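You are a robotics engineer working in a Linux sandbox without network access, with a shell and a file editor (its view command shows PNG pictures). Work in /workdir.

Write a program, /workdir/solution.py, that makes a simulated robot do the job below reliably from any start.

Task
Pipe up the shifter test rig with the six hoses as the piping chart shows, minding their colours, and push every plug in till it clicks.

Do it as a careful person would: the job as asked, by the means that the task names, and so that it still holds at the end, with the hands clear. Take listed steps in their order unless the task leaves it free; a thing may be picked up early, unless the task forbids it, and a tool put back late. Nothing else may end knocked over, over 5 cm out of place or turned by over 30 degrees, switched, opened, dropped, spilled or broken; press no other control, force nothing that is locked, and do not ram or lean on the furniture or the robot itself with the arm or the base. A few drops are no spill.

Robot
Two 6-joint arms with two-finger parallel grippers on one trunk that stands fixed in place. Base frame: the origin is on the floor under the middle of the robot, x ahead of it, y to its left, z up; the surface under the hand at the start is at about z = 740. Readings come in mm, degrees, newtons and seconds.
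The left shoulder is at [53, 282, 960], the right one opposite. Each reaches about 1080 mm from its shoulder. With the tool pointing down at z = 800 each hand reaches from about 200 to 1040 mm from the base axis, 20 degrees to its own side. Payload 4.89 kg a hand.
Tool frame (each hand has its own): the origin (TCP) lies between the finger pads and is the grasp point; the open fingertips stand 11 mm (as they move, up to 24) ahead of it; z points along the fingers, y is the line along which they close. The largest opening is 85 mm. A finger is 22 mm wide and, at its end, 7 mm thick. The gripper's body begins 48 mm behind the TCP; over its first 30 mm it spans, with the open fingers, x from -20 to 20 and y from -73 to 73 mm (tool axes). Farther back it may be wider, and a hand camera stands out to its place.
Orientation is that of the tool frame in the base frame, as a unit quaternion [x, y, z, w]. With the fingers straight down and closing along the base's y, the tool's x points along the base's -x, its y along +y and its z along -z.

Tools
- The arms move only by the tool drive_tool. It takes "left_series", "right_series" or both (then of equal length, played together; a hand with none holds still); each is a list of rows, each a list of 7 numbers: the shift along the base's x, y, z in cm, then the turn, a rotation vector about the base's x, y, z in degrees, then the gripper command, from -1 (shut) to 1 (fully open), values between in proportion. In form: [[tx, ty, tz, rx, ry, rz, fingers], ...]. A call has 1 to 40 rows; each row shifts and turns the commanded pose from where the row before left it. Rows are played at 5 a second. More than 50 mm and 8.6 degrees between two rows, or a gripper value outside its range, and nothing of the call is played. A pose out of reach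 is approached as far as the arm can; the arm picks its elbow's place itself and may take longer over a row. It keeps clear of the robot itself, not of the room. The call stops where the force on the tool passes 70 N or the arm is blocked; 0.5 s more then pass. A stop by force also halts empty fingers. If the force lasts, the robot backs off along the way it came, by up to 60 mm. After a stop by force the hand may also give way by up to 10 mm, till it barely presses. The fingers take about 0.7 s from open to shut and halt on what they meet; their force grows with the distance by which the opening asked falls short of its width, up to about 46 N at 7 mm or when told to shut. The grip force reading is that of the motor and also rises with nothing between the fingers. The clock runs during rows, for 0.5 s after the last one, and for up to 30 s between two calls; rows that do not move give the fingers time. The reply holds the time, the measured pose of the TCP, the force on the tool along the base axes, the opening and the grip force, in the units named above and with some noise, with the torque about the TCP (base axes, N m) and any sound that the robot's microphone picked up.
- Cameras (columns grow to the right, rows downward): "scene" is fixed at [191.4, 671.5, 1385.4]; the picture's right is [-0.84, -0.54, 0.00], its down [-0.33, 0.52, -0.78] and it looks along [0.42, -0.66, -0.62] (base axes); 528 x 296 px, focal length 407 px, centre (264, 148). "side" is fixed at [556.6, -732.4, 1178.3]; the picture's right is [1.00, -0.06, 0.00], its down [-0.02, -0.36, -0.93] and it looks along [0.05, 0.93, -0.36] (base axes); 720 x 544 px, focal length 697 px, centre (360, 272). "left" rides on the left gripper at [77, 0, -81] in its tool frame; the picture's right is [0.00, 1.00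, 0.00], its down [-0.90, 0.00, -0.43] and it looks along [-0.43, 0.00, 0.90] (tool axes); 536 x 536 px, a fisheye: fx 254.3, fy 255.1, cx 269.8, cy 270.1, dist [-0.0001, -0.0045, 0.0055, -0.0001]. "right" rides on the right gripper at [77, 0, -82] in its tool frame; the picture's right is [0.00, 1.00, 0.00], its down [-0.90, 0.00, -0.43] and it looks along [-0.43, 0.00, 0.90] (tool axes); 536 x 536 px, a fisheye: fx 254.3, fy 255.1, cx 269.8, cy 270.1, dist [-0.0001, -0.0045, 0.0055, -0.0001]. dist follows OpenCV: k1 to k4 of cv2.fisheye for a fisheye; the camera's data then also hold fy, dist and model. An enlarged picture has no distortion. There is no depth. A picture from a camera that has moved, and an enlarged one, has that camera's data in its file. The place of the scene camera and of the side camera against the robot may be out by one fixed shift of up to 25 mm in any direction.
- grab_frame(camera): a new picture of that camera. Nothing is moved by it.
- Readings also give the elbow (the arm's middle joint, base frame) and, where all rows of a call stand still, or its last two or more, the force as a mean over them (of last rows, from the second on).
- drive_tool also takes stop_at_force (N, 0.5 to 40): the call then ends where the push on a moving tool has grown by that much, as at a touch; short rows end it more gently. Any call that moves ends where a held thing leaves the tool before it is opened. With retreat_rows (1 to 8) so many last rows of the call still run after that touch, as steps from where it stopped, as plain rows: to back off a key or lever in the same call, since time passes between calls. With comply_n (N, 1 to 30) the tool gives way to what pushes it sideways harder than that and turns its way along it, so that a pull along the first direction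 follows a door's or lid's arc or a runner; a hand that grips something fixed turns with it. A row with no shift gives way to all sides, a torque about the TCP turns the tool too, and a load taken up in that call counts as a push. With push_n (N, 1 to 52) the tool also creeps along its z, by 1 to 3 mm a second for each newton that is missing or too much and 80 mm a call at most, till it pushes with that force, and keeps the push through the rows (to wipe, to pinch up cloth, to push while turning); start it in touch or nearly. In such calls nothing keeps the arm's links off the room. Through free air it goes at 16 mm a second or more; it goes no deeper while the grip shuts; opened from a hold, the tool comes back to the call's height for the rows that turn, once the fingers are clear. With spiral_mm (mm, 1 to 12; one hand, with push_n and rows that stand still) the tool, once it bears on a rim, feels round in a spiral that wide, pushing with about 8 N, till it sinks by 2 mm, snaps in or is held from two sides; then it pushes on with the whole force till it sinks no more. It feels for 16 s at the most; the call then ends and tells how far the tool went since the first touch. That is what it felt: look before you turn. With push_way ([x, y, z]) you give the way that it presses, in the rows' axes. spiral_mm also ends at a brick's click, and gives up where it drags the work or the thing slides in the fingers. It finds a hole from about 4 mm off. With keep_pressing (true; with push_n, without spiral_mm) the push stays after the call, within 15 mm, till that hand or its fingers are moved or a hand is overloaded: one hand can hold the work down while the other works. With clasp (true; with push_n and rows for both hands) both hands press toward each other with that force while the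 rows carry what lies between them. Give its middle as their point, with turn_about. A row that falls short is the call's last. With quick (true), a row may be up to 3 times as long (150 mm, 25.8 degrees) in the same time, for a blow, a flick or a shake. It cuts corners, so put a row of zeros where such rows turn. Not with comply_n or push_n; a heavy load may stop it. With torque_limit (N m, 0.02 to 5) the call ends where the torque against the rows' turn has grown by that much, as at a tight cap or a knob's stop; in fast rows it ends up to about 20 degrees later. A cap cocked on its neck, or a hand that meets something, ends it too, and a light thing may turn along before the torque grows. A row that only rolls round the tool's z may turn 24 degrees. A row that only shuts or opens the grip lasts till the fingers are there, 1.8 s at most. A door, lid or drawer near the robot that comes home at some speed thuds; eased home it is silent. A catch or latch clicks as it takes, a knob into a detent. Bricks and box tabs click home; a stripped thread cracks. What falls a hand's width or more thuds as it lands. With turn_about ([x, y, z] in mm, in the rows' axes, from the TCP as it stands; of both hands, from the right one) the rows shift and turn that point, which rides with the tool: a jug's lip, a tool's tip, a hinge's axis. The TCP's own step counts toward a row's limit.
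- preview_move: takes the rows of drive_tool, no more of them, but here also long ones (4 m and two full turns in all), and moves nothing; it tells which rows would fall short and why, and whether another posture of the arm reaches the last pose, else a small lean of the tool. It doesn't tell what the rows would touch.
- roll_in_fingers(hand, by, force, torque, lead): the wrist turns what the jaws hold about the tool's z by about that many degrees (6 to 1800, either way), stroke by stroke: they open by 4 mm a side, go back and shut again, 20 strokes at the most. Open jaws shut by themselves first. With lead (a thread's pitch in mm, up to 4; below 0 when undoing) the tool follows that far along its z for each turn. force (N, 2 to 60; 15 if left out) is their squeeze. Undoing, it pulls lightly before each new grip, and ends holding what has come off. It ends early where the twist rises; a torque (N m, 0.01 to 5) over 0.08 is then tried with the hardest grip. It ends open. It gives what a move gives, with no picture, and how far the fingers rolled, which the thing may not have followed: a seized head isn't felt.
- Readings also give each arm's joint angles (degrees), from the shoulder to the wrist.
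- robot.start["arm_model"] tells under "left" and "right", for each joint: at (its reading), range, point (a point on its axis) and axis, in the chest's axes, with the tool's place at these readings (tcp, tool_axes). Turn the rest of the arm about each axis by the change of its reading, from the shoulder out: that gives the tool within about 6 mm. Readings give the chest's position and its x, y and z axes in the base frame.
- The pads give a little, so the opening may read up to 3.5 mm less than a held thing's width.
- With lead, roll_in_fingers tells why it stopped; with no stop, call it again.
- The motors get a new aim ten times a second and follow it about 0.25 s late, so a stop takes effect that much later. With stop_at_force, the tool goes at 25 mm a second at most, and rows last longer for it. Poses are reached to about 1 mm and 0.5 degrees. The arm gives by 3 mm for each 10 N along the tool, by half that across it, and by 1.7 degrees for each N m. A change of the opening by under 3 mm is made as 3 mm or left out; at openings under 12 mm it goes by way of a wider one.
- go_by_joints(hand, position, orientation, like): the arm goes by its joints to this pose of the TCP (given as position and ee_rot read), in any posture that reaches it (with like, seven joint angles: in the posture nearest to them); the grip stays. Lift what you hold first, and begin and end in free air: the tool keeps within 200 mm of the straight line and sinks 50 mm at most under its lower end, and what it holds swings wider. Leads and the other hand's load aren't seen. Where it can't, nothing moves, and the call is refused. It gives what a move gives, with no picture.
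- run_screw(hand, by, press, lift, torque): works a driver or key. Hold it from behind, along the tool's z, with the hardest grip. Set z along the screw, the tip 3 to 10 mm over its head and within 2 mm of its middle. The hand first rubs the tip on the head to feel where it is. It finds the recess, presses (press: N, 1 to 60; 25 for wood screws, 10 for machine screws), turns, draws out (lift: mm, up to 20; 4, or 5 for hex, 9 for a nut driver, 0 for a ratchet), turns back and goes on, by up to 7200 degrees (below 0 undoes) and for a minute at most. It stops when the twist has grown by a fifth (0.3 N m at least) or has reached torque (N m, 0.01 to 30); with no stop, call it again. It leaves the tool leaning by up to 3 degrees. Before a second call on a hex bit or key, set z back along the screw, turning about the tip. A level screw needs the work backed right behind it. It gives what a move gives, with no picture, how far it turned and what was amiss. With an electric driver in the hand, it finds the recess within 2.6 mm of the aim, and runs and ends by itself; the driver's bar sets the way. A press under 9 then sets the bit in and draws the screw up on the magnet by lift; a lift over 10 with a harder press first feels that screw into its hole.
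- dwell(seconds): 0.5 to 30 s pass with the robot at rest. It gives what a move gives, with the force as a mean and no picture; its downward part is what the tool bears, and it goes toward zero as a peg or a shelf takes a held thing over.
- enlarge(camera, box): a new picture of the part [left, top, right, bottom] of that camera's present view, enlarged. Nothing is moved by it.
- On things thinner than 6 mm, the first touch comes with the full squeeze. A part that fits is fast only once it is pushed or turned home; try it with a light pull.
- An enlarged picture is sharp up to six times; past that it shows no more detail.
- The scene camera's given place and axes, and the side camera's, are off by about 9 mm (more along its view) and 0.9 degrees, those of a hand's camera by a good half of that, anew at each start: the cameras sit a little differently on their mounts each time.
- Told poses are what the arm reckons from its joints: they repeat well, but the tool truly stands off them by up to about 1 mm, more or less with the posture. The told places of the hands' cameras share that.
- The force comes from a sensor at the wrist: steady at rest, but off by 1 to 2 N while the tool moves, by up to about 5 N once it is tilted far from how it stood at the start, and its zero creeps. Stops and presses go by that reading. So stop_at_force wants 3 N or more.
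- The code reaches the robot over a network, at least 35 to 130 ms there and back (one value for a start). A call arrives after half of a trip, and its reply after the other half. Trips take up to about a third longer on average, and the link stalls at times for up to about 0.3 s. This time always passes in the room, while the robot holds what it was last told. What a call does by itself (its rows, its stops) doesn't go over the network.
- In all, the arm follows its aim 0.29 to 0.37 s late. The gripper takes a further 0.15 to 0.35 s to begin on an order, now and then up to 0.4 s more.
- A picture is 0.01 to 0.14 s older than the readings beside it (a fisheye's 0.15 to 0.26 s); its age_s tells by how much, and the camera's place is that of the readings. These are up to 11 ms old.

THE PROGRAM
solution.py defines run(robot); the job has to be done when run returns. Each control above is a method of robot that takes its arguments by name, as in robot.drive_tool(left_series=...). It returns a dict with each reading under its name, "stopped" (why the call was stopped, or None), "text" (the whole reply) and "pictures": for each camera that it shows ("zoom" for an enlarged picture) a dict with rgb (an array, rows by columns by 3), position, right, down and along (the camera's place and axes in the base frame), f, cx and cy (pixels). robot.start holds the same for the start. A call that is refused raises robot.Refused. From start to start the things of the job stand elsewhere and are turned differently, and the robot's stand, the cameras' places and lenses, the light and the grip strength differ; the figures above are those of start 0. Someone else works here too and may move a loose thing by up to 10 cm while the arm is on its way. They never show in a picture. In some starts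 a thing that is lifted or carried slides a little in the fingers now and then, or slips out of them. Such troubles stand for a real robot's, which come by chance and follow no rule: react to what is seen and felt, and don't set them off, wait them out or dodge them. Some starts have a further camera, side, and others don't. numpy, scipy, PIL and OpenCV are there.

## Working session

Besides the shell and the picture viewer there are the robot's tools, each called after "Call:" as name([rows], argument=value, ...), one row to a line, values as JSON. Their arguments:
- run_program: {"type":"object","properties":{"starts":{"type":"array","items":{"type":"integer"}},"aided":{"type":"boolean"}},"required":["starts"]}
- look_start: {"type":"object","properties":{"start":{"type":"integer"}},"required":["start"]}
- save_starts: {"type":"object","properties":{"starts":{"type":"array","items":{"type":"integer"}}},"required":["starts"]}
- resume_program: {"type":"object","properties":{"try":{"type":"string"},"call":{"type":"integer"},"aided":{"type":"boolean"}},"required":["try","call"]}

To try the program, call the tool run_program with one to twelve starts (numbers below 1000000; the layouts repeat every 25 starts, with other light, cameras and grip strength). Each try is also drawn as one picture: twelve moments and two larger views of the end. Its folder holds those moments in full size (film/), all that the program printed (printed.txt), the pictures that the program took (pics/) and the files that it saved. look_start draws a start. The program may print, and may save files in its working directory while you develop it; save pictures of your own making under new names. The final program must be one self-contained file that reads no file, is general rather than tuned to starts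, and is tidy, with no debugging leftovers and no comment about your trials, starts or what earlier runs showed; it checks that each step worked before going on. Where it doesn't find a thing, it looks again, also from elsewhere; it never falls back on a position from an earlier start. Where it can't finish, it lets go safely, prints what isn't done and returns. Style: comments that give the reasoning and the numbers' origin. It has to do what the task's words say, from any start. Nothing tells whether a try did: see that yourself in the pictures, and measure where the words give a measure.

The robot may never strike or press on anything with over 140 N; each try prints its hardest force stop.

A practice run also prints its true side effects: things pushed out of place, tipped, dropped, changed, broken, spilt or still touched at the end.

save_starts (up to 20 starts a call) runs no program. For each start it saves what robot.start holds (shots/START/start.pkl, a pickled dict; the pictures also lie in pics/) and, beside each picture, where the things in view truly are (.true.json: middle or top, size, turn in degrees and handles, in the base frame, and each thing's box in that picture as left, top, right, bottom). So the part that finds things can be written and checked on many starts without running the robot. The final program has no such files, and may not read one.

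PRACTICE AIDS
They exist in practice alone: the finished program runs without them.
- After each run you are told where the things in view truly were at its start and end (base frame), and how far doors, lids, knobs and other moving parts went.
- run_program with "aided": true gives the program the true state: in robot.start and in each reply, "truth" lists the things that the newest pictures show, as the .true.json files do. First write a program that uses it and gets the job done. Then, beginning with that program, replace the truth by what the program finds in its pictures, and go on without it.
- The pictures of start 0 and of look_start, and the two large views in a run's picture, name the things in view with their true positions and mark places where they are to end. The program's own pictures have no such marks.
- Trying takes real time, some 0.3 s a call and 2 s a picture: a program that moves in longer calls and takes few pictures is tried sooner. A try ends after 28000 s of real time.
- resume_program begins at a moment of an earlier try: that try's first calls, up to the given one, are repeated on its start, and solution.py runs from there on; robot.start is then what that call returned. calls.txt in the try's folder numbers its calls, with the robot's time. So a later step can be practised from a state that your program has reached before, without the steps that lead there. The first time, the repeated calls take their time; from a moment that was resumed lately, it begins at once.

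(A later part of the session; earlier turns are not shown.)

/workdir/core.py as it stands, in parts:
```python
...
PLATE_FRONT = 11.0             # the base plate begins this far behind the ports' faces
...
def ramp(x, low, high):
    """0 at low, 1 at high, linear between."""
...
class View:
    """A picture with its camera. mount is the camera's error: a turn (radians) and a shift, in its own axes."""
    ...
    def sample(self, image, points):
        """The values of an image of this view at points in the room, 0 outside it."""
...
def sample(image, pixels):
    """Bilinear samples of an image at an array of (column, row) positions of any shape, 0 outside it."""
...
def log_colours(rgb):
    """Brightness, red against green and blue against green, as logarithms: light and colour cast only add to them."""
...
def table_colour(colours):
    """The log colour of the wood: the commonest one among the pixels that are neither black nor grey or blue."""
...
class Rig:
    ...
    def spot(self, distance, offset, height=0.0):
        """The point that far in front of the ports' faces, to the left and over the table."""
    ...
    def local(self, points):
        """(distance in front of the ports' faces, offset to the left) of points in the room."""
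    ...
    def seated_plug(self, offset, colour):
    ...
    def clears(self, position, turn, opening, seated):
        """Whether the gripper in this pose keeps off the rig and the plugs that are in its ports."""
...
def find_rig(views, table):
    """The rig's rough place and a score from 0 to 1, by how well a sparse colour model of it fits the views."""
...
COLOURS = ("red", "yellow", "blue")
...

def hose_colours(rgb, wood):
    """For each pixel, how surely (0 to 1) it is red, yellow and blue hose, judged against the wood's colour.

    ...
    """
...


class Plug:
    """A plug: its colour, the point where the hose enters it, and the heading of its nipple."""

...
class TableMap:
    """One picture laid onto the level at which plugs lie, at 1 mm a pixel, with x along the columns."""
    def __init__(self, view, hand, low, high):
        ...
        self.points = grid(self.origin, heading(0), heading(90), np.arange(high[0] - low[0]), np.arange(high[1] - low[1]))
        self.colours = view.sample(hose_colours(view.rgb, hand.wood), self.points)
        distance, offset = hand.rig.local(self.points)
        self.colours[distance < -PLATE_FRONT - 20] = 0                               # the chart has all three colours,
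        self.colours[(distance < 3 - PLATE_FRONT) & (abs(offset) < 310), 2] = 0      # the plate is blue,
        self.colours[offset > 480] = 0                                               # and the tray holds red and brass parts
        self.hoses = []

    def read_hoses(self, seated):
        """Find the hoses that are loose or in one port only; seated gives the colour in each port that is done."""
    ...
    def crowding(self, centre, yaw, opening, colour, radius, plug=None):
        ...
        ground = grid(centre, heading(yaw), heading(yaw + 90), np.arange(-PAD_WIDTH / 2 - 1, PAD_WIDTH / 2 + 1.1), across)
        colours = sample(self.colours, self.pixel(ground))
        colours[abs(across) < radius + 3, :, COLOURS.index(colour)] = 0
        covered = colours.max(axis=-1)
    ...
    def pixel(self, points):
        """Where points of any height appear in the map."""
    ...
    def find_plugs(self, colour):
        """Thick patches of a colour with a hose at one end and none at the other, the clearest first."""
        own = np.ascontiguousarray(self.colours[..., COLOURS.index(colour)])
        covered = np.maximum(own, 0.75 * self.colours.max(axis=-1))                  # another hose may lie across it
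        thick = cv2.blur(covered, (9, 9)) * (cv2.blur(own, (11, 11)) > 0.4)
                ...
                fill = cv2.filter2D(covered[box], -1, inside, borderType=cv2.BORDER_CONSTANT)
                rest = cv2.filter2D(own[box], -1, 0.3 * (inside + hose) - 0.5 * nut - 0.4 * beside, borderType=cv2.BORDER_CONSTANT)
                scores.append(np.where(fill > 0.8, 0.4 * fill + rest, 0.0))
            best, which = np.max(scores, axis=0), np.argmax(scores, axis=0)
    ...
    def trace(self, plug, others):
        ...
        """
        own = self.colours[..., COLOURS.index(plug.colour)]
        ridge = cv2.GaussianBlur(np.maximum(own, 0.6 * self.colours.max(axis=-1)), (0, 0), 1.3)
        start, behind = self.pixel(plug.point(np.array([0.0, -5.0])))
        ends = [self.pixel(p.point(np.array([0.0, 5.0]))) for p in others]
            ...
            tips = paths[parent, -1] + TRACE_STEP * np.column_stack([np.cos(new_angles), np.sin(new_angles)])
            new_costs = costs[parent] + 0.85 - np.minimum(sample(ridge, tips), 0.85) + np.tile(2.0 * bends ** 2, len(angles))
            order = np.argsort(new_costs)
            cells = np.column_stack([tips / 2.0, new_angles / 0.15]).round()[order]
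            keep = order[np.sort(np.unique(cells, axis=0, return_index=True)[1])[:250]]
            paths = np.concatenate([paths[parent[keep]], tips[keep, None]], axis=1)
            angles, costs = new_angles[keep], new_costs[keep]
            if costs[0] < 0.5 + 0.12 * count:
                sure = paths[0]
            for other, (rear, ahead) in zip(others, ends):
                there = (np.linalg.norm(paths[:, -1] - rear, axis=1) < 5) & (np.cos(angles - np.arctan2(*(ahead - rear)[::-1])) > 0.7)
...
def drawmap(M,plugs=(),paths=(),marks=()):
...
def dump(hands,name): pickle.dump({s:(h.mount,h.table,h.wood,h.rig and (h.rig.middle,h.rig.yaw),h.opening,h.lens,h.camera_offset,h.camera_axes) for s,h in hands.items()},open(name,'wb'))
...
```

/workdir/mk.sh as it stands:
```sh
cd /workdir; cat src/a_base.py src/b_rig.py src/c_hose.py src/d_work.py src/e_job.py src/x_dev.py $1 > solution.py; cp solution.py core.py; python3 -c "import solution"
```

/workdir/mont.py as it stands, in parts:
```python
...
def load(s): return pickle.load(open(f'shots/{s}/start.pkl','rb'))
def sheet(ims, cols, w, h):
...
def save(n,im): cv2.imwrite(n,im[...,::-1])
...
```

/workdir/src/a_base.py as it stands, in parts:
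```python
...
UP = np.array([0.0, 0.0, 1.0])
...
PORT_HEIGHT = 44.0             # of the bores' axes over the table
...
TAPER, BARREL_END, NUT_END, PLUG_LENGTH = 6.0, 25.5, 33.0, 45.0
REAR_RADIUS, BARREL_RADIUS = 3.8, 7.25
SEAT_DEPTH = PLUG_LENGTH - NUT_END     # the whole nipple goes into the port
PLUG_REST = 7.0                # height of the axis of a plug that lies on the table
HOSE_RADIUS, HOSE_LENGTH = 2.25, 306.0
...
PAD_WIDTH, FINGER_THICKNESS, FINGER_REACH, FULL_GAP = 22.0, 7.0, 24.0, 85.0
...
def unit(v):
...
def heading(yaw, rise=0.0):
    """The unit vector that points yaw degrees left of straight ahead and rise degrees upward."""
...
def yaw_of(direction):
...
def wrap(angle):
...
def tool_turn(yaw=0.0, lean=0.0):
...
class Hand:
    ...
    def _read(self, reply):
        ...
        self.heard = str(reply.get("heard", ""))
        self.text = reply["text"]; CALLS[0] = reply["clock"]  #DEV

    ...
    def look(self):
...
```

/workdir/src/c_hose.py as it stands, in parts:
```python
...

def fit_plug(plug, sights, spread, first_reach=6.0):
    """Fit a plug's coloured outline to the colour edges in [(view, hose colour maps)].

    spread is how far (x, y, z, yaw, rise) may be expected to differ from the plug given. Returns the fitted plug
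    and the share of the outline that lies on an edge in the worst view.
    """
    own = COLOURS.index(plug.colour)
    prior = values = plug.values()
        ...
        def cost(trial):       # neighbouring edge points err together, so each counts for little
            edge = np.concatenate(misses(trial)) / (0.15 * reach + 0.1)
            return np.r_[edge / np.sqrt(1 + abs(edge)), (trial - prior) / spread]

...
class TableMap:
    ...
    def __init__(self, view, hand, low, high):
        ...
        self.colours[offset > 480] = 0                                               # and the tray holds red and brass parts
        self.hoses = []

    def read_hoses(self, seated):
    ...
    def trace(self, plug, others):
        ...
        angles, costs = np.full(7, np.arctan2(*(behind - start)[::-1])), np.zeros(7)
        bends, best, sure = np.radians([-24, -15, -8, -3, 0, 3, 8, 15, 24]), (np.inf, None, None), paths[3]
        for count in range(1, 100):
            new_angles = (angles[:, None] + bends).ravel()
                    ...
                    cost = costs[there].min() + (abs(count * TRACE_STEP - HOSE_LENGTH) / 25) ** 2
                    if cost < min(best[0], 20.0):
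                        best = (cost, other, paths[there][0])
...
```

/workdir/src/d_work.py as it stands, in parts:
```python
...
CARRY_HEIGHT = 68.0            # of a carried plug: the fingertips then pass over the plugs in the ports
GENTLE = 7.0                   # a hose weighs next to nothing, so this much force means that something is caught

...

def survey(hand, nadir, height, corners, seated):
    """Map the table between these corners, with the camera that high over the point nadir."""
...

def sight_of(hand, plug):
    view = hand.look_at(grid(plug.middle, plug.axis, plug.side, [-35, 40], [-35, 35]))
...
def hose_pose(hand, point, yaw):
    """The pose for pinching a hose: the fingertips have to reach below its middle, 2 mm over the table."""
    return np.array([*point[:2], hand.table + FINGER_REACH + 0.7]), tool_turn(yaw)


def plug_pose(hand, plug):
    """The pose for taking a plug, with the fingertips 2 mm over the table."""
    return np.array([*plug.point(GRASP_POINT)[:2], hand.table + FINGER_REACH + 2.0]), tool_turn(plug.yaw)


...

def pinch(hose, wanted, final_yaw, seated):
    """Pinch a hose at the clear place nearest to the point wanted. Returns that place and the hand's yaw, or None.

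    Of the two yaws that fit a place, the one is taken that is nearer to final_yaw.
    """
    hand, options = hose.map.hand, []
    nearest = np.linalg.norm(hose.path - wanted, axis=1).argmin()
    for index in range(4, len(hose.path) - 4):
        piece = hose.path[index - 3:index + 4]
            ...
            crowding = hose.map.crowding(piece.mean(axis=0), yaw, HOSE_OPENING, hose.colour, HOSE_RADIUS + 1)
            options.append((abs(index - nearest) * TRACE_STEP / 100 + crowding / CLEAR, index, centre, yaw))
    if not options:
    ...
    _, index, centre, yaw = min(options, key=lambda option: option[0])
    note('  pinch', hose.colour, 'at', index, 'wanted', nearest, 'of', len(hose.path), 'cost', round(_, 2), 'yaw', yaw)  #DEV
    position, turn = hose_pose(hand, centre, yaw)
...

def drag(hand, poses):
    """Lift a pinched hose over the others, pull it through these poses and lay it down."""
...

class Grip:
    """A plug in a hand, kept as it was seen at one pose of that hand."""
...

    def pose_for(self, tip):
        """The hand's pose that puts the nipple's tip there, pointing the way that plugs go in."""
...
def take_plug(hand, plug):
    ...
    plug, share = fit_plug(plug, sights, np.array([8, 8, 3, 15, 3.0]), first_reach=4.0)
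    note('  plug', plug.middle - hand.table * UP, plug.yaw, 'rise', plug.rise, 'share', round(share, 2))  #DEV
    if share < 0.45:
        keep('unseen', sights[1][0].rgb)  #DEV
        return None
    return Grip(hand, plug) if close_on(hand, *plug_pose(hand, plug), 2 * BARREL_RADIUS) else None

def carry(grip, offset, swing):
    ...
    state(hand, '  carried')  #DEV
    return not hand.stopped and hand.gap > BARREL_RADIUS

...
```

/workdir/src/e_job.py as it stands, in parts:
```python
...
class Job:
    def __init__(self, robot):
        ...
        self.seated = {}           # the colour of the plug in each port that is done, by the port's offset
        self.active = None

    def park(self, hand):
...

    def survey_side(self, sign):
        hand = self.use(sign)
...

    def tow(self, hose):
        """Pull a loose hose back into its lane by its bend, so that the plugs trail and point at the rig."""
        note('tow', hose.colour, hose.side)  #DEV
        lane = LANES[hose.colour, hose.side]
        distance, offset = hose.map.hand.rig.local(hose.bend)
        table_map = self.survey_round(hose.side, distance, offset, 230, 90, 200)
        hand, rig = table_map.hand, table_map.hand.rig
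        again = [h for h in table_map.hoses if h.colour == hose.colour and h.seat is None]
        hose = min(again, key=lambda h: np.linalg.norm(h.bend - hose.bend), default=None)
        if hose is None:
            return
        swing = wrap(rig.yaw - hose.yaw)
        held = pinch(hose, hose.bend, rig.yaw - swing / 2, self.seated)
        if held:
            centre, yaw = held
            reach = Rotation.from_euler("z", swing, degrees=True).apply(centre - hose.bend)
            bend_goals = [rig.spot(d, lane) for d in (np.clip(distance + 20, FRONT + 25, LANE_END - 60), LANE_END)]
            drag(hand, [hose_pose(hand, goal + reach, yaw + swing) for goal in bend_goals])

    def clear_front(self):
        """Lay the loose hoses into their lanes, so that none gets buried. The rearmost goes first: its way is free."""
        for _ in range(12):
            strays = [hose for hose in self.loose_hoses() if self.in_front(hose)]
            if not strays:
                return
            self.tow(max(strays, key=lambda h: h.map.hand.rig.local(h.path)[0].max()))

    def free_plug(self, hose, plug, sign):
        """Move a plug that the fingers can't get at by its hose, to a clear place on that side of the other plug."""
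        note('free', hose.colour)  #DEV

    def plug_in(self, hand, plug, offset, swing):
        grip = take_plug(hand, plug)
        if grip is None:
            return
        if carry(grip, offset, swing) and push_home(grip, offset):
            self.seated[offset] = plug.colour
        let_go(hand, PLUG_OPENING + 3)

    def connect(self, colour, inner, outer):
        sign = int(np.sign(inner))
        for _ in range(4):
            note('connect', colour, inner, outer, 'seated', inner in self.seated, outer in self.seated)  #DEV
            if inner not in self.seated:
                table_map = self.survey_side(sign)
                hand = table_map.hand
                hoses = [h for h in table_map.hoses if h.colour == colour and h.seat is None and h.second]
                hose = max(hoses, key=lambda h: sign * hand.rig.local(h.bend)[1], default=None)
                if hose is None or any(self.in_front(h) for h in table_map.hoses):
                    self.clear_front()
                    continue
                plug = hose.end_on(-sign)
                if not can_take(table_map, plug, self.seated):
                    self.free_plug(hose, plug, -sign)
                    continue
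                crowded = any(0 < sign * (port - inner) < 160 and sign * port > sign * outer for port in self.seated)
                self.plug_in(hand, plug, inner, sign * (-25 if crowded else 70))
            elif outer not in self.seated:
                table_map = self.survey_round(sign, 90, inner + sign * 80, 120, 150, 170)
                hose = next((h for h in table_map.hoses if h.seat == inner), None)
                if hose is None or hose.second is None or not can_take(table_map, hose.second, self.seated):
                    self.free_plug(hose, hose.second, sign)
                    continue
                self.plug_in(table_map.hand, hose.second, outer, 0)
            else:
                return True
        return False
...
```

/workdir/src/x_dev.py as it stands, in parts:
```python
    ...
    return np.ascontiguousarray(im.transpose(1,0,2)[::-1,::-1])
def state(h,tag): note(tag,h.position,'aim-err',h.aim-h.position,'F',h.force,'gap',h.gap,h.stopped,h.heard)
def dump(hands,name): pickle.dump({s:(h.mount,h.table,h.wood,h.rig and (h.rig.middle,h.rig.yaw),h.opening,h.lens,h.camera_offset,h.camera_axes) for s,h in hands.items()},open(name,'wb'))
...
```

```bash
cd /workdir; python3 - <<'E'
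p='src/c_hose.py'; s=open(p).read()
i=s.index("def hose_colours("); j=s.index("class Plug:")
s=s[:i]+'''def hose_strengths(rgb, wood):
    """For each pixel, how much of red, yellow and blue hose it holds: 0 is bare wood and 1 the full colour.

    Against the wood, in log (red-green, blue-green), red measures (0.86, 0.28), yellow (0, -0.87), blue (-0.88, 0.82)
    and steel (-0.17, 0.33). Near-black pixels have no usable colour.
    """
    colours = log_colours(rgb)
    red, blue = colours[..., 1] - wood[1], colours[..., 2] - wood[2]
    lit = ramp(cv2.GaussianBlur(rgb, (0, 0), 1.0).max(axis=-1).astype(np.float32), 22.0, 40.0)
    maps = [red / 0.86, (-blue - 1.3 * np.maximum(red, -0.1)) / 0.87, np.minimum(-red / 0.88, (blue - red) / 1.7)]
    return (np.maximum(np.stack(maps, axis=-1), 0.0) * lit[..., None]).astype(np.float32)


def hose_colours(strengths):
    """How surely (0 to 1) each pixel lies inside a hose's outline, which is where its colour is about half there."""
    return ramp(strengths, 0.3, 0.6)


'''+s[j:]
s=s.replace('''        self.colours = view.sample(hose_colours(view.rgb, hand.wood), self.points)
        distance, offset = hand.rig.local(self.points)
        self.colours[distance < -PLATE_FRONT - 20] = 0                               # the chart has all three colours,
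        self.colours[(distance < 3 - PLATE_FRONT) & (abs(offset) < 310), 2] = 0      # the plate is blue,
        self.colours[offset > 480] = 0                                               # and the tray holds red and brass parts
''','''        strengths = view.sample(hose_strengths(view.rgb, hand.wood), self.points)
        distance, offset = hand.rig.local(self.points)
        strengths[distance < -PLATE_FRONT - 20] = 0                                  # the chart has all three colours,
        strengths[(distance < 3 - PLATE_FRONT) & (abs(offset) < 310), 2] = 0         # the plate is blue,
        strengths[offset > 480] = 0                                                  # and the tray holds red and brass parts
        strengths = cv2.morphologyEx(strengths, cv2.MORPH_TOPHAT, np.ones((41, 41), np.uint8))     # nothing that wide is hose
        self.colours = hose_colours(strengths)
        # Blur leaves a thin hose as little as a quarter of its colour; against its own crest it still stands out.
        soft = cv2.GaussianBlur(strengths, (0, 0), 1.2)
        self.crests = ramp(soft, 0.08, 0.2) * soft / np.maximum(cv2.dilate(soft, np.ones((7, 7), np.uint8)), 0.01)
''')
s=s.replace('''        colours = sample(self.colours, self.pixel(ground))
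''','''        colours = ramp(sample(self.crests, self.pixel(ground)), 0.6, 0.9)
''')
s=s.replace('''        own = self.colours[..., COLOURS.index(plug.colour)]
        ridge = cv2.GaussianBlur(np.maximum(own, 0.6 * self.colours.max(axis=-1)), (0, 0), 1.3)
''','''        ridge = np.maximum(self.crests[..., COLOURS.index(plug.colour)], 0.6 * self.crests.max(axis=-1))
''')
s=s.replace("0.85 - np.minimum(sample(ridge, tips), 0.85)","0.9 - np.minimum(sample(ridge, tips), 0.9)")
s=s.replace('''            cells = np.column_stack([tips / 2.0, new_angles / 0.15]).round()[order]
            keep = order[np.sort(np.unique(cells, axis=0, return_index=True)[1])[:250]]
''','''            cells = np.column_stack([tips / 2.0, new_angles / 0.15]).round() @ [1e6, 1e3, 1.0]
            keep = order[np.sort(np.unique(cells[order], return_index=True)[1])[:250]]
''')
s=s.replace('''            if costs[0] < 0.5 + 0.12 * count:
                sure = paths[0]
''','''            if costs[0] > 20.0:
                break
            if costs[0] < 1.0 + 0.12 * count and sample(ridge, paths[0, -3:]).min() > 0.5:
                sure = paths[0]
''')
s=s.replace("rest = cv2.filter2D(own[box], -1, 0.3 * (inside + hose) - 0.5 * nut - 0.4 * beside, borderType=cv2.BORDER_CONSTANT)\n                scores.append(np.where(fill > 0.8, 0.4 * fill + rest, 0.0))",
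"rest = cv2.filter2D(own[box], -1, 0.3 * inside - 0.5 * nut - 0.4 * beside, borderType=cv2.BORDER_CONSTANT)\n                tail = cv2.filter2D(crest[box], -1, hose, borderType=cv2.BORDER_CONSTANT)\n                scores.append(np.where(fill > 0.8, 0.4 * fill + rest + 0.3 * tail, 0.0))")
s=s.replace("        own = np.ascontiguousarray(self.colours[..., COLOURS.index(colour)])\n","        own, crest = (np.ascontiguousarray(m[..., COLOURS.index(colour)]) for m in (self.colours, self.crests))\n")
open(p,'w').write(s)
p='src/d_work.py'; s=open(p).read()
s=s.replace("hose_colours(view.rgb, hand.wood)","hose_colours(hose_strengths(view.rgb, hand.wood))")
open(p,'w').write(s)
E
sh mk.sh; cat > t12.py <<'E'
from mont import *
from core import *
import json, types, time
ims=[]; tot=[0,0,0,0]
for s in range(25):
    st=load(s); rig,_=find_rig([View(st['pictures'][h]) for h in('left','right')],740)
    T=[t for t in json.load(open(f'shots/{s}/pics/000_left.true.json'))['things']+json.load(open(f'shots/{s}/pics/000_right.true.json'))['things'] if 'plug' in t['name']]
    line=[]
    for h in('left','right'):
        v=View(st['pictures'][h]); hand=types.SimpleNamespace(table=740,rig=rig,wood=table_colour(log_colours(v.rgb)))
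        c=v.position; t=time.time()
        M=TableMap(v,hand,np.round([rig.middle[0]-400,c[1]-290]),np.round([rig.middle[0]+25,c[1]+290])); H=M.read_hoses({})
        line.append(' '.join('%s%d'%(x.colour[0],len(x.path)*(1 if x.second else -1)) for x in H)+' (%.1fs)'%(time.time()-t))
        ims.append((f'{s}{h[0]}',drawmap(M,[p for x in H for p in x.plugs],[x.path for x in H])))
    print(s,' | '.join(line))
pickle.dump(ims,open('v/ims.pkl','wb'))
E
python3 t12.py
```

```text
0 r76 r-38 r-16 y77 b78 (1.0s) | r81 y80 b78 b-36 b-12 (1.0s)
1 r80 y79 b81 (0.7s) | r75 y75 b75 b-10 (0.9s)
2 r77 r77 y77 b78 (1.0s) | r78 y78 b77 b81 (1.0s)
3 r81 r82 y79 b81 (1.0s) | r76 y77 b76 (0.7s)
4 r77 y77 b-43 (0.7s) | r78 y76 b76 b78 (1.0s)
5 r81 r78 y78 b79 (0.9s) | r80 y81 b80 b81 (1.0s)
6 r77 y76 b79 (0.8s) | r79 y78 b79 b-14 (0.9s)
7 r79 y80 b-25 b-3 (0.7s) | r78 y77 b78 b-83 (0.9s)
8 r78 r77 y78 b-1 (0.9s) | r75 y77 b79 b-31 (0.9s)
9 r84 y80 b84 (0.7s) | r76 y77 b76 (0.9s)
10 r79 r-52 y76 b77 (0.9s) | r78 y76 b78 b-23 (0.8s)
11 r81 r-40 y78 b79 (0.8s) | r83 y81 b81 b82 (1.0s)
12 r78 y78 b-38 b-14 (0.7s) | r81 y80 b81 b-100 (0.8s)
13 r81 y81 b-100 (0.6s) | r80 y77 b78 b-14 (0.8s)
14 r78 y76 b75 (0.7s) | r78 y76 b76 (0.7s)
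15 r79 r-19 y-96 b80 (0.9s) | r77 y76 b77 b78 (1.1s)
16 r77 r77 y76 b78 (1.0s) | r80 y78 b78 b-15 b-40 (1.0s)
17 r77 r-35 y76 b79 (0.8s) | r81 y80 b83 b-98 (0.9s)
18 r80 r-72 y79 b80 (0.9s) | r79 y79 b80 b-38 (0.9s)
19 r78 r-8 y77 b78 (0.9s) | r77 b75 b-100 (0.9s)
20 r78 y78 b79 (0.8s) | r77 y78 b78 (0.8s)
21 r77 y77 (0.5s) | r77 y79 b81 b78 (0.9s)
22 r77 y77 b-33 (0.7s) | r77 y76 b77 (0.7s)
23 r80 r-50 y78 b80 (0.8s) | r81 y81 b82 (0.7s)
24 r81 r-87 y78 b81 (0.9s) | r77 y77 b77 b78 (0.9s)
```

```bash
cd /workdir; python3 -c "
from mont import *
I=dict(pickle.load(open('v/ims.pkl','rb')))
save('v/a.png',sheet([(k,I[k]) for k in '4l 7l 8l 13l 15l 19r 21l 22l'.split()],4,440,322))"
```

```text
(no output)
```

View /workdir/v/a.png

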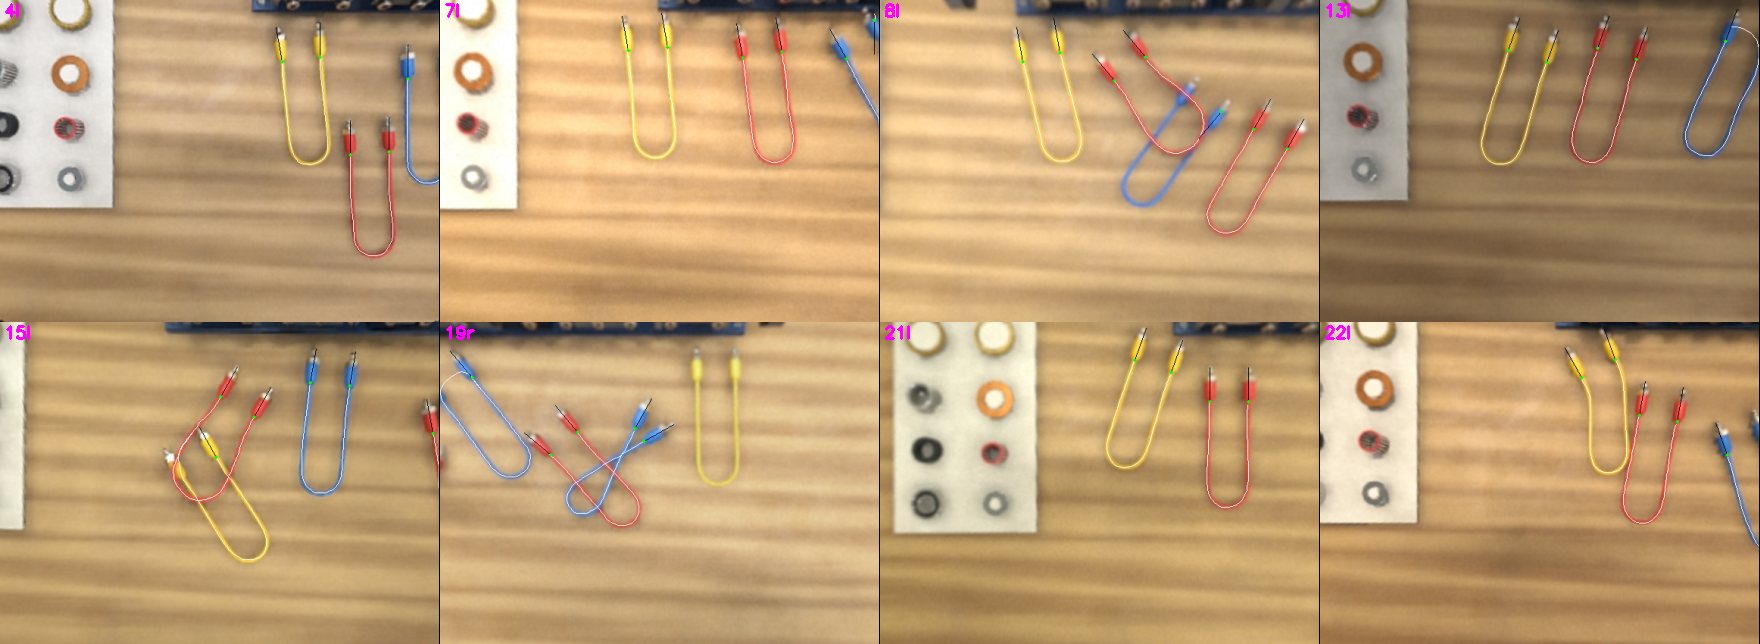

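```bash
cd /workdir; python3 - <<'E'
p='src/c_hose.py'; s=open(p).read()
s=s.replace('''    """How surely (0 to 1) each pixel lies inside a hose's outline, which is where its colour is about half there."""
    return ramp(strengths, 0.3, 0.6)
''','''    """How surely (0 to 1) each pixel lies inside a plug's outline, which is where its colour is about half there.

    Blur and overexposure pale the colours, so the strongest patch of each in the picture is taken as its full value.
    """
    full = np.clip(cv2.blur(strengths, (7, 7)).max(axis=(0, 1)), 0.35, 0.87)
    return ramp(strengths / full, 0.36, 0.68)
''')
s=s.replace('''        bends, best, sure = np.radians([-24, -15, -8, -3, 0, 3, 8, 15, 24]), (np.inf, None, None), paths[3]
''','''        bends, best, sure = np.radians([-24, -15, -8, -3, 0, 3, 8, 15, 24]), (20.0, None, None), paths[3]
''')
s=s.replace('''            if costs[0] > 20.0:
                break
            if costs[0] < 1.0 + 0.12 * count and sample(ridge, paths[0, -3:]).min() > 0.5:
                sure = paths[0]
''','''            if costs[0] > best[0]:
                break
            on_hose = sample(ridge, paths[0]) > 0.45
            if on_hose[-1] and np.convolve(~on_hose, np.ones(4)).max() < 4 and count * TRACE_STEP < HOSE_LENGTH:
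                sure = paths[0]
''')
s=s.replace("if cost < min(best[0], 20.0):","if cost < best[0]:")
s=s.replace('''def fit_plug(plug, sights, spread, first_reach=6.0):''','''def fit_plug(plug, sights, spread, first_reach=6.0, keep_range=False):''')
s=s.replace('''    spread is how far (x, y, z, yaw, rise) may be expected to differ from the plug given. Returns the fitted plug
    and the share of the outline that lies on an edge in the worst view.
    """
''','''    spread is how far (x, y, z, yaw, rise) may be expected to differ from the plug given; keep_range holds its
    distance from the camera. Returns the fitted plug and the share of its outline that lies on an edge in the worst view.
    """
    ray = unit(plug.middle - sights[0][0].position) * (20.0 if keep_range else 0.0)
''')
s=s.replace("(trial - prior) / spread]","(trial - prior) / spread, (trial - prior)[:3] @ ray]")
open(p,'w').write(s)

p='src/d_work.py'; s=open(p).read()
s=s.replace('''GENTLE = 7.0 ''','''GIVE = 0.31                    # mm that the arm gives for each N
SAG = 1.0                      # the hand sinks that much under a push, so it aims that much high
# The bore takes a nipple from about 2 mm off. Its height is what the camera above it sees worst.
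PROBES = [(0, 0), (0, 3), (0, -3), (2.5, 0), (-2.5, 0), (0, 6), (0, -6)]
GENTLE = 7.0 ''')
i=s.index("def survey("); j=s.index("def sight_of(")
s=s[:i]+'''def survey(hand, distance, offset, height, seated):
    """Map the table with the camera that high over a place. A slight lean puts the fingers out of the picture."""
    rise(hand)
    rig, turn = hand.rig, tool_turn(hand.rig.yaw, -8.0)
    hand.opening = FULL_GAP
    hand.go(rig.spot(distance, offset, height) - turn.apply(hand.camera_offset), turn, rest=4)
    corners = [rig.spot(max(distance + a * height, -25), offset + b * height) for a in (-0.66, 0.8) for b in (-0.85, 0.85)]
    table_map = TableMap(hand.look(), hand, np.min(corners, axis=0).round(), np.max(corners, axis=0).round())
    table_map.read_hoses(seated)
    keep_map(table_map)  #DEV
    return table_map


'''+s[j:]
s=s.replace('''    """The pose for taking a plug, with the fingertips 2 mm over the table."""
    return np.array([*plug.point(GRASP_POINT)[:2], hand.table + FINGER_REACH + 2.0]), tool_turn(plug.yaw)
''','''    """The pose for taking a plug: the fingertips reach 5 mm below its axis, which is 2 mm over the table."""
    return plug.point(GRASP_POINT) + (FINGER_REACH - 5.0) * UP, tool_turn(plug.yaw)
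''').replace("def plug_pose(hand, plug)","def plug_pose(plug)").replace("plug_pose(hand, plug)","plug_pose(plug)")
s=s.replace('''    """The pose for pinching a hose: the fingertips have to reach below its middle, 2 mm over the table."""
    return np.array([*point[:2], hand.table + FINGER_REACH + 0.7]), tool_turn(yaw)
''','''    """The pose for pinching a hose: the fingertips have to reach below its middle, 2 mm over the table."""
    shoulder = np.array([55.0, 420.0 * hand.sign])             # the arm can't fold to less than 285 mm from here
    away = point[:2] - shoulder
    return np.r_[shoulder + unit(away) * max(np.linalg.norm(away), 290.0), hand.table + FINGER_REACH + 0.7], tool_turn(yaw)
''')
i=s.index("def drag("); j=s.index("class Grip:")
s=s[:i]+'''def drag(hand, poses, lift):
    """Lift a pinched hose by so many mm, pull it through these poses and lay it down."""
    hand.follow([(hand.aim + lift * UP, None)] + [(position + lift * UP, turn) for position, turn in poses]
                + [(poses[-1][0] + 2 * UP, None)], step=20, stop_at_force=GENTLE)
    state(hand, '  dragged')  #DEV
    let_go(hand, HOSE_OPENING)


'''+s[j:]
i=s.index("    def pose_for(")
s=s[:i]+'''    def holds(self):
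        return abs(self.hand.gap - 2 * BARREL_RADIUS) < 2.0

    def depth(self):
        """How far the nipple's tip is past the ports' faces."""
        return -self.hand.rig.local(self.now().point(PLUG_LENGTH))[0]

    def look_again(self):
        """See whether the plug has slid in the fingers, and allow for it. False if it no longer sits fit to be pushed.

        The pads shade the barrel's sides, so its width says nothing about its distance.
        """
        expected = self.now()
        sight = sight_of(self.hand, expected)
        seen, share = fit_plug(expected, [sight], np.array([4, 1, 4, 1.0, 1.5]), keep_range=True)
        note('  in hand', seen.values() - expected.values(), 'tip', seen.point(45.) - expected.point(45.), round(share, 2))  #DEV
        keep('hand', sight[0].rgb)  #DEV
        self.plug, self.pose = seen, (self.hand.position, self.hand.turn)
        return share > 0.4 and np.linalg.norm(seen.middle - expected.middle) < 6 and abs(seen.rise - expected.rise) < 12

'''+s[i:]
s=s.replace('''    note('  plug', plug.middle - hand.table * UP, plug.yaw, 'rise', plug.rise, 'share', round(share, 2))  #DEV
''','''    note('  plug', plug.middle - hand.table * UP, plug.yaw, 'rise', plug.rise, 'share', round(share, 2))  #DEV
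    if plug.middle[2] < hand.table + PLUG_REST + 2.5 and abs(plug.rise - PLUG_TILT) < 5:       # it lies on the table
        lying = plug.with_values(np.r_[plug.middle[:2], hand.table + PLUG_REST, plug.yaw, PLUG_TILT])
        plug, _ = fit_plug(lying, sights, np.array([8, 8, 0.05, 15, 0.2]), first_reach=2.0)
''')
i=s.index("    return not hand.stopped and hand.gap > BARREL_RADIUS")
s=s[:i]+'''    return not hand.stopped and grip.holds()


def enter(grip, offset):
    """Line the held plug up with a port and feel its nipple into the bore. True once it is in."""
    hand, rig = grip.hand, grip.hand.rig
    hand.place(*grip.pose_for(rig.spot(11, offset, PORT_HEIGHT + SAG)))
    if not (grip.holds() and grip.look_again()):
        return False
    for side, up in PROBES:
        position, turn = grip.pose_for(rig.spot(3, offset + side, PORT_HEIGHT + SAG + up))
        hand.place(position, turn)
        if not grip.holds():
            break
        hand.shift(12 * rig.inward, step=2, rest=2, stop_at_force=20)
        state(hand, '  probe %s %s depth %.1f' % (side, up, grip.depth()))  #DEV
        if grip.depth() > 2.5 or "snap" in hand.heard:         # the rim would have stopped it at 0
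            return True
        hand.go(position, turn, step=4, rest=0)
    return False


def push_home(grip):
    """Push a plug that is in its bore harder and harder until it clicks, then take the load off. True if it clicked."""
    hand, inward = grip.hand, grip.hand.rig.inward
    clicked = "snap" in hand.heard
    for force in (30.0, 42.0, 54.0):                           # push fits go home at 45 N at most
        if clicked or not grip.holds():
            break
        hand.shift((max(SEAT_DEPTH - grip.depth(), 0.0) + (force + hand.force @ inward) * GIVE) * inward, step=1.5)
        clicked = "snap" in hand.heard
        state(hand, '  push depth %.1f' % grip.depth())  #DEV
    hand.shift((hand.force + 2.0 * inward) * GIVE, step=3)
    state(hand, '  eased')  #DEV
    return clicked


def lay_down(grip):
    """Put a plug that didn't go in onto the table, far enough from the rig to be taken again."""
    hand, rig = grip.hand, grip.hand.rig
    if grip.holds():
        hand.shift(-max(grip.depth() + 55, 0.0) * rig.inward, step=5, stop_at_force=40)
        hand.shift((hand.table + PLUG_REST + 1 - grip.now().middle[2]) * UP, step=5, stop_at_force=5)
    state(hand, '  laid down')  #DEV


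def standing_out(hand, colour, offset):
    """By how many mm the plug in a port stands out from its seat, or None if no plug of that colour is seen there."""
    seated = hand.rig.seated_plug(offset, colour)
    sight = sight_of(hand, seated)
    seen, share = fit_plug(seated, [sight], np.array([6, 0.7, 0.1, 1.0, 0.2]), first_reach=8.0)
    note('  seat', colour, offset, seen.values() - seated.values(), round(share, 2))  #DEV
    if share < 0.7 or abs(seen.values() - seated.values())[0] > 1.5: keep('seat', sight[0].rgb)  #DEV
    return (seated.rear - seen.rear) @ seated.axis if share > 0.45 else None
'''
open(p,'w').write(s)

p='src/a_base.py'; s=open(p).read()
s=s.replace("PLUG_REST = 7.0                # height of the axis of a plug that lies on the table","PLUG_REST, PLUG_TILT = 7.0, 1.0        # height and rise of the axis of a plug that lies on the table")
s=s.replace('''CALLS[0] = reply["clock"]  #DEV''','''tick(reply["clock"])  #DEV''')
open(p,'w').write(s)
p='src/x_dev.py'; s=open(p).read()
s+='''LIMIT=1500
class OutOfTime(BaseException): pass
def tick(t):
    CALLS[0]=t
    if t>LIMIT: raise OutOfTime()
_run=run
def run(robot):
    try: _run(robot)
    except OutOfTime: print('dev time limit')
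'''
s=s.replace("h.stopped,h.heard)","(h.stopped or '')[:90],h.heard)")
open(p,'w').write(s)

p='src/e_job.py'; s=open(p).read()
i=s.index("    def survey_side("); j=s.index("        hoses = []\n")
s=s[:i]+'''    def survey(self, sign, distance, offset, height=260.0):
        """A map from over this place, or rather from near it: each look is from elsewhere, in case one misses something."""
        self.looks += 1
        shift = 18.0 * heading(137.5 * self.looks)
        return survey(self.use(sign), distance + shift[0] / 2, offset + shift[1], height, self.seated)

    def survey_side(self, sign):
        self.sides[sign] = self.survey(sign, 205, sign * 180, 350)
        return self.sides[sign]

    def loose_hoses(self):
        """The loose hoses on both sides, each with the side whose ports it is meant for."""
        maps = [self.sides.get(sign) or self.survey_side(sign) for sign in (self.active, -self.active)]
        seen = [hose for table_map in maps for hose in table_map.hoses if hose.seat is None]
'''+s[j:]
s=s.replace('''        self.active = None
''','''        self.active = None         # the side of the hand that is at work
        self.sides = {}            # the newest map of each side, as long as nothing has been moved there
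        self.looks = 0
''')
i=s.index("    def tow("); j=s.index("    def clear_front(")
s=s[:i]+'''    def tow(self, hose):
        """Pull a loose hose back into its lane, so that the plugs trail and point at the rig.

        It is pinched where a leg meets the bend: on the bend the pads would spread the legs, on a leg the drag would
        close them.
        """
        note('tow', hose.colour, hose.side)  #DEV
        lane = LANES[hose.colour, hose.side]
        distance, offset = hose.map.hand.rig.local(hose.bend)
        self.sides = {sign: m for sign, m in self.sides.items() if sign != hose.side and abs(hose.offset) > 150}
        table_map = self.survey(hose.side, distance - 65, offset)
        hand, rig = table_map.hand, table_map.hand.rig
        again = [h for h in table_map.hoses if h.colour == hose.colour and h.seat is None]
        hose = min(again, key=lambda h: np.linalg.norm(h.bend - hose.bend) + 50 * (h.second is None), default=None)
        if hose is None:
            return
        swing = wrap(rig.yaw - hose.yaw)
        middle = np.linalg.norm(hose.path - hose.bend, axis=1).argmin()
        held = pinch(hose, [middle - 9, middle + 9], hose.yaw + swing / 2 * (abs(swing) > 90), self.seated)
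        if held:
            centre, yaw = held
            reach = Rotation.from_euler("z", swing, degrees=True).apply(centre - hose.bend)
            bend_goals = [rig.spot(d, lane) for d in (np.clip(distance + 20, FRONT + 25, LANE_END - 80), LANE_END)]
            drag(hand, [hose_pose(hand, goal + reach, yaw + swing) for goal in bend_goals], 22)

'''+s[j:]
i=s.index("    def free_plug("); j=s.index("    def connect(")
s=s[:i]+'''    def free_plug(self, hose, plug, sign):
        """Move a plug that the fingers can't get at by its hose, to a clear place on that side of the other plug."""
        note('free', hose.colour)  #DEV
        hand, mate = hose.map.hand, hose.second if plug is hose.first else hose.first
        if plug is None:           # hidden: it has to be where the hose ends
            if len(hose.path) * TRACE_STEP < 0.7 * HOSE_LENGTH:
                return
            plug = Plug(hose.colour, hose.path[-1], yaw_of(hose.path[-1] - hose.path[-4]))
        options = []
        for lag in (0, 15, 30, 45):            # friction holds the springy U within these bounds
            for side in range(45, 120, 14):
                rear = mate.rear - lag * heading(mate.yaw) + sign * side * mate.side
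                goal = Plug(plug.colour, [*rear[:2], hose.map.level], mate.yaw + sign * (side - 52) / 3)
                way = np.linalg.norm(goal.middle - plug.middle)
                if way > 20 and hand.rig.clears(*plug_pose(goal), PLUG_OPENING + 12, self.seated):
                    crowding = hose.map.crowding(goal.point(GRASP_POINT), goal.yaw, PLUG_OPENING + 16, plug.colour, np.inf, plug)
                    options.append((crowding / CLEAR + abs(side - 70) / 50 + way / 200, goal))
        if not options:
            return
        goal = min(options, key=lambda option: option[0])[1]
        swing = wrap(goal.yaw - plug.yaw)
        held = pinch(hose, [6 if plug is hose.first else len(hose.path) - 7], plug.yaw + swing / 2, self.seated)
        if held:
            centre, yaw = held
            reach = Rotation.from_euler("z", swing, degrees=True).apply(centre - plug.rear)
            drag(hand, [hose_pose(hand, goal.rear + reach, yaw + swing)], 55)

    def plug_in(self, hand, plug, offset, swing):
        grip = take_plug(hand, plug)
        if grip is None:
            return
        if carry(grip, offset, swing) and enter(grip, offset) and push_home(grip):
            self.seated[offset] = plug.colour
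        else:
            lay_down(grip)
        let_go(hand, PLUG_OPENING + 3)
        if offset in self.seated: hand.wait(2); standing_out(hand, plug.colour, offset)  #DEV

'''+s[j:]
s=s.replace("        for _ in range(4):\n            note('connect'","        for _ in range(7):\n            note('connect'")
s=s.replace("table_map = self.survey_round(sign, 90, inner + sign * 80, 120, 150, 170)","table_map = self.survey(sign, 100, inner + sign * 80)")
s=s.replace('''                if hose is None or hose.second is None or not''','''                if hose is None:
                    continue
                if hose.second is None or not''')
s=s.replace('''                    self.clear_front()
                    continue
''','''                    self.sides.pop(-sign, None)
                    self.clear_front()
                    continue
''')
open(p,'w').write(s)

p='src/d_work.py'; s=open(p).read()
s=s.replace('''    """Pinch a hose at the clear place nearest to the point wanted. Returns that place and the hand's yaw, or None.

    Of the two yaws that fit a place, the one is taken that is nearer to final_yaw.
    """''','''    """Pinch a hose at the clear place nearest to one of the wanted steps of its path.

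    Of the two yaws that fit a place, the one nearer to easy_yaw is taken. Returns the place and that yaw, or None.
    """''').replace("final_yaw","easy_yaw")
s=s.replace("    nearest = np.linalg.norm(hose.path - wanted, axis=1).argmin()\n","")
s=s.replace("abs(index - nearest) * TRACE_STEP / 100","abs(index - np.array(wanted)).min() * TRACE_STEP / 60").replace("'wanted', nearest","'wanted', wanted")
open(p,'w').write(s)
E
sh mk.sh; python3 t12.py | grep '^19\|^8 \|^13'
```

```text
8 r78 r77 y78 b-2 (0.9s) | r75 y77 b79 b-31 (0.9s)
13 r81 y81 b-77 (0.7s) | r80 y77 b78 b-14 (0.9s)
19 r78 r-8 y77 b78 (0.9s) | r77 y77 b75 b-77 (1.0s)
```

Call:
run_program(starts=[0,3])

```text
start 0: the program ran to its end; ended at 974 s after 475 calls; force stops 0; side effects: none; picture: runs/015_start0/film.png
truly, at the start (base frame, mm): blue hose middle [599.0, 148.0, 743.0]; blue hose plug middle [699.0, 136.0, 747.0], turned -112.0 degrees; blue hose plug middle [680.0, 88.0, 747.0], turned -112.0 degrees; blue hose middle [491.0, -109.0, 743.0]; blue hose plug middle [587.0, -80.0, 747.0], turned -88.0 degrees; blue hose plug middle [589.0, -131.0, 747.0], turned -88.0 degrees; red hose middle [512.0, 240.0, 743.0]; red hose plug middle [611.0, 261.0, 747.0], turned -93.0 degrees; red hose plug middle [608.0, 209.0, 747.0], turned -93.0 degrees; red hose middle [626.0, -25.0, 743.0]; red hose plug middle [709.0, 31.0, 747.0], turned -71.0 degrees; red hose plug middle [726.0, -18.0, 747.0], turned -71.0 degrees; yellow hose middle [589.0, 390.0, 743.0]; yellow hose plug middle [687.0, 365.0, 747.0], turned -119.0 degrees; yellow hose plug middle [661.0, 320.0, 747.0], turned -119.0 degrees; yellow hose middle [603.0, -200.0, 743.0]
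truly, at the end (base frame, mm): blue hose middle [631.0, 113.0, 765.0]; blue hose plug middle [725.0, 153.0, 785.0], turned -90.0 degrees; blue hose plug middle [725.0, 68.0, 785.0], turned -90.0 degrees; blue hose middle [631.0, -13.0, 766.0]; blue hose plug middle [725.0, 26.0, 785.0], turned -90.0 degrees; blue hose plug middle [725.0, -59.0, 785.0], turned -90.0 degrees; red hose middle [630.0, 212.0, 768.0]; red hose plug middle [725.0, 243.0, 785.0], turned -91.0 degrees; red hose plug middle [725.0, 193.0, 785.0], turned -90.0 degrees; red hose middle [633.0, -83.0, 769.0]; red hose plug middle [725.0, -19.0, 785.0], turned -89.0 degrees; red hose plug middle [725.0, -149.0, 785.0], turned -90.0 degrees; yellow hose middle [642.0, 207.0, 770.0]; yellow hose plug middle [725.0, 303.0, 785.0], turned -90.0 degrees; yellow hose plug middle [725.0, 113.0, 785.0], turned -90.0 degrees; yellow hose middle [632.0, -151.0, 770.0]
12 seated

start 3: the program ran to its end; ended at 940 s after 439 calls; force stops 0; side effects: none; picture: runs/015_start3/film.png
truly, at the start (base frame, mm): blue hose middle [607.0, 115.0, 743.0]; blue hose plug middle [708.0, 116.0, 747.0], turned -104.0 degrees; blue hose plug middle [696.0, 66.0, 747.0], turned -104.0 degrees; blue hose middle [539.0, -184.0, 743.0]; blue hose plug middle [619.0, -123.0, 747.0], turned -68.0 degrees; blue hose plug middle [639.0, -171.0, 747.0], turned -68.0 degrees; red hose middle [604.0, 189.0, 743.0]; red hose plug middle [702.0, 211.0, 747.0], turned -92.0 degrees; red hose plug middle [700.0, 159.0, 747.0], turned -92.0 degrees; red hose middle [596.0, -30.0, 743.0]; red hose plug middle [697.0, -31.0, 747.0], turned -105.0 degrees; red hose plug middle [683.0, -81.0, 747.0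], turned -105.0 degrees; yellow hose middle [539.0, 317.0, 743.0]; yellow hose plug middle [640.0, 320.0, 747.0], turned -103.0 degrees; yellow hose plug middle [628.0, 269.0, 747.0], turned -103.0 degrees; yellow hose middle [591.0, -330.0, 743.0]
truly, at the end (base frame, mm): blue hose middle [631.0, 62.0, 766.0]; blue hose plug middle [725.0, 103.0, 785.0], turned -90.0 degrees; blue hose plug middle [725.0, 18.0, 785.0], turned -90.0 degrees; blue hose middle [631.0, -65.0, 766.0]; blue hose plug middle [725.0, -24.0, 785.0], turned -90.0 degrees; blue hose plug middle [725.0, -109.0, 785.0], turned -90.0 degrees; red hose middle [630.0, 162.0, 769.0]; red hose plug middle [725.0, 193.0, 785.0], turned -89.0 degrees; red hose plug middle [725.0, 143.0, 785.0], turned -90.0 degrees; red hose middle [633.0, -133.0, 769.0]; red hose plug middle [725.0, -69.0, 785.0], turned -89.0 degrees; red hose plug middle [725.0, -199.0, 785.0], turned -90.0 degrees; yellow hose middle [642.0, 156.0, 770.0]; yellow hose plug middle [725.0, 253.0, 785.0], turned -89.0 degrees; yellow hose plug middle [725.0, 63.0, 785.0], turned -91.0 degrees; yellow hose middle [632.0, -203.0, 770.0]
12 seated
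```

```bash
cd /workdir; grep -v 'pic \|hoses \[\|lowered\|shut\|eased\|checkpoint' runs/015_start0/log.txt | sed -e 's/aim-err \[[^]]*\]//' | cut -c1-150 | head -75
```

```text
  25 calibrated left 739.9 [736.5  47.9 783.9] 0.1 [-3.8  0.3 -3.7] 0.0 [7, 6, 5, 4, 5]
  51 calibrated right 739.7 [734.6  47.7 783.7] -0.2 [2.  1.6 1.9] 0.0 [7, 5, 6, 4, 5]
  61 tow blue -1
  67   pinch blue at 29 wanted [np.int64(29), np.int64(47)] of 77 cost 0.0 yaw 13.1
  88   dragged [ 316.9 -123.4  766.9]  F [0.5 0.3 0. ] gap 4.0  
  94 tow blue -1
  97   pinch blue at 29 wanted [np.int64(29), np.int64(47)] of 77 cost 0.0 yaw -19.0
 121   dragged [ 309.1 -174.3  766.7]  F [ 0.3 -0.3  0. ] gap 4.5  
 133 tow red 1
 136   pinch red at 30 wanted [np.int64(30), np.int64(48)] of 78 cost 0.0 yaw 10.1
 157   dragged [316.3 267.4 766.7]  F [ 0.1  0.5 -0.2] gap 4.5  
 163 tow yellow 1
 167   pinch yellow at 29 wanted [np.int64(29), np.int64(47)] of 77 cost 0.0 yaw -35.1
 191   dragged [334.3 344.6 766.7]  F [-0.5  0.3  0.2] gap 4.5  
 197 tow blue 1
 201   pinch blue at 30 wanted [np.int64(30), np.int64(48)] of 78 cost 0.0 yaw -38.5
 227   dragged [317.1  87.7 766.6]  F [-0.6  0.2  0.6] gap 4.5  
 239 tow yellow -1
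 242   pinch yellow at 30 wanted [np.int64(30), np.int64(48)] of 78 cost 0.0 yaw -12.5
 268   dragged [ 317.5 -299.1  766.3]  F [-0.2  0.8 -0.4] gap 4.5  
 274 tow red -1
 278   pinch red at 30 wanted [np.int64(30), np.int64(48)] of 78 cost 0.0 yaw 4.5
 304   dragged [314.  -40.8 766.5]  F [ 0.5  0.6 -0.8] gap 4.5  
 316 connect blue 21 106 seated False False
 319   can take blue [258.8  10. ] -10.0 0.0 True
 327   plug [448.9  61.6   6.3] -12.9 rise -4.8 share 1.0
 336 connect blue 21 106 seated False False
 339   can take blue [258.8  10. ] -10.0 0.0 True
 345   plug [448.5  62.2   6.8] -11.9 rise -4.9 share 1.0
 367   carried [690.   67.9 827.4]  F [-0.3  0.8  0.1] gap 14.5  
 372   in hand [1.2 0.3 1.  1.  1.5] tip [1.1 0.8 1.8] 0.9
 379   probe 0 0 depth 6.7 [710.   69.1 802. ]  F [-7.3  2.3 -1.3] gap 14.5  
 382   push depth 13.0 [716.7  69.  802.2]  F [-26.4   4.5   3.2] gap 14.5  snap
 387   seat blue 21 [ 0.9  0.3 -0.  -0.3 -0. ] 1.0
 387 connect blue 21 106 seated True False
 389   can take blue [150.6 219.1] 80.0 0.0 True
 399   plug [579.7 235.4   5.8] 81.7 rise -1.9 share 1.0
 414   carried [691.6 154.4 826.6]  F [-0.8  0.6 -0.2] gap 14.5  
 418   in hand [ 0.6  0.2  0.4  0.8 -2. ] tip [ 0.6  0.6 -0.7] 0.9
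 424   probe 0 0 depth 5.9 [710.4 154.1 802.6]  F [-9.2  3.2  0.3] gap 14.5  
 427   push depth 12.4 [717.2 153.9 803.3]  F [-26.8   4.4   5.2] gap 14.5  snap
 432   seat blue 106 [ 0.9  0.3 -0.   0.  -0. ] 1.0
 432 connect blue 21 106 seated True True
 432 connect yellow 66 256 seated False False
 435   can take yellow [241.3 280.9] -10.0 0.0 True
 442   plug [465.1 334.7   5.8] -4.8 rise 1.1 share 1.0
 466   carried [691.6 113.9 826.9]  F [-0.7  1.  -0.7] gap 14.0  
 471   in hand [ 0.9 -0.1  0.6  0.5 -1.4] tip [ 0.9  0.2 -0.2] 0.7
 478   probe 0 0 depth 6.2 [710.2 114.  802.5]  F [-8.   1.8 -1. ] gap 14.0  
 481   push depth 12.8 [717.  113.6 802.6]  F [-27.3   3.8   3.7] gap 14.0  snap
 486   seat yellow 66 [ 0.9  0.2 -0.  -0.  -0. ] 1.0
 486 connect yellow 66 256 seated True False
 488   can take yellow [169.1 257.7] 90.0 0.0 True
 498   plug [567.  272.2   5.7] 87.0 rise 2.1 share 1.0
 515   carried [691.2 303.4 828.4]  F [-0.5  0.3 -0.6] gap 14.5  
 519   in hand [ 1.5  0.   1.   0.7 -1.1] tip [1.5 0.4 0.4] 0.8
 526   probe 0 0 depth 6.2 [709.5 304.1 803.7]  F [-11.    0.6   2.2] gap 14.5  
 529   push depth 12.8 [716.3 303.9 803.9]  F [-27.8   1.1   5. ] gap 14.5  snap
 535   seat yellow 256 [ 1.   0.5 -0.  -0.5 -0. ] 1.0
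 535 connect yellow 66 256 seated True True
 535 connect red 146 196 seated False False
 537   can take red [267.  158.6] 0.0 0.0 True
 546   plug [439.8 206.1   6.2] -2.5 rise 0.3 share 1.0
 566   carried [690.5 192.9 826.9]  F [-1.  -0.5 -1.1] gap 14.5  
 571   in hand [-0.1  0.1 -0.1  0.7 -1. ] tip [-0.1  0.5 -0.6] 0.9
 575   probe 0 0 depth 5.8 [710.6 194.  803.4]  F [-10.1   2.4   1.6] gap 14.5  
 578   push depth 12.3 [717.4 193.9 803.7]  F [-27.8   4.1   5.1] gap 14.5  snap
 583   seat red 146 [ 1.1  0.4 -0.  -0.2 -0. ] 1.0
 583 connect red 146 196 seated True False
 586   can take red [268.2 280.5] 120.0 0.0 True
 596   plug [484.3 297.8   6.8] 121.6 rise 1.0 share 1.0
 614   carried [691.1 244.  826.6]  F [-0.8 -0.3 -0.6] gap 14.5  
 619   in hand [ 0.9 -0.4  0.6  0.8 -0.4] tip [0.9 0.  0.4] 0.8
 626   probe 0 0 depth 6.1 [710.  244.4 802.1]  F [-11.3   0.8   3.5] gap 14.0  
 629   push depth 12.0 [716.2 244.4 802.6]  F [-29.3   0.9   6.4] gap 14.0  snap
```

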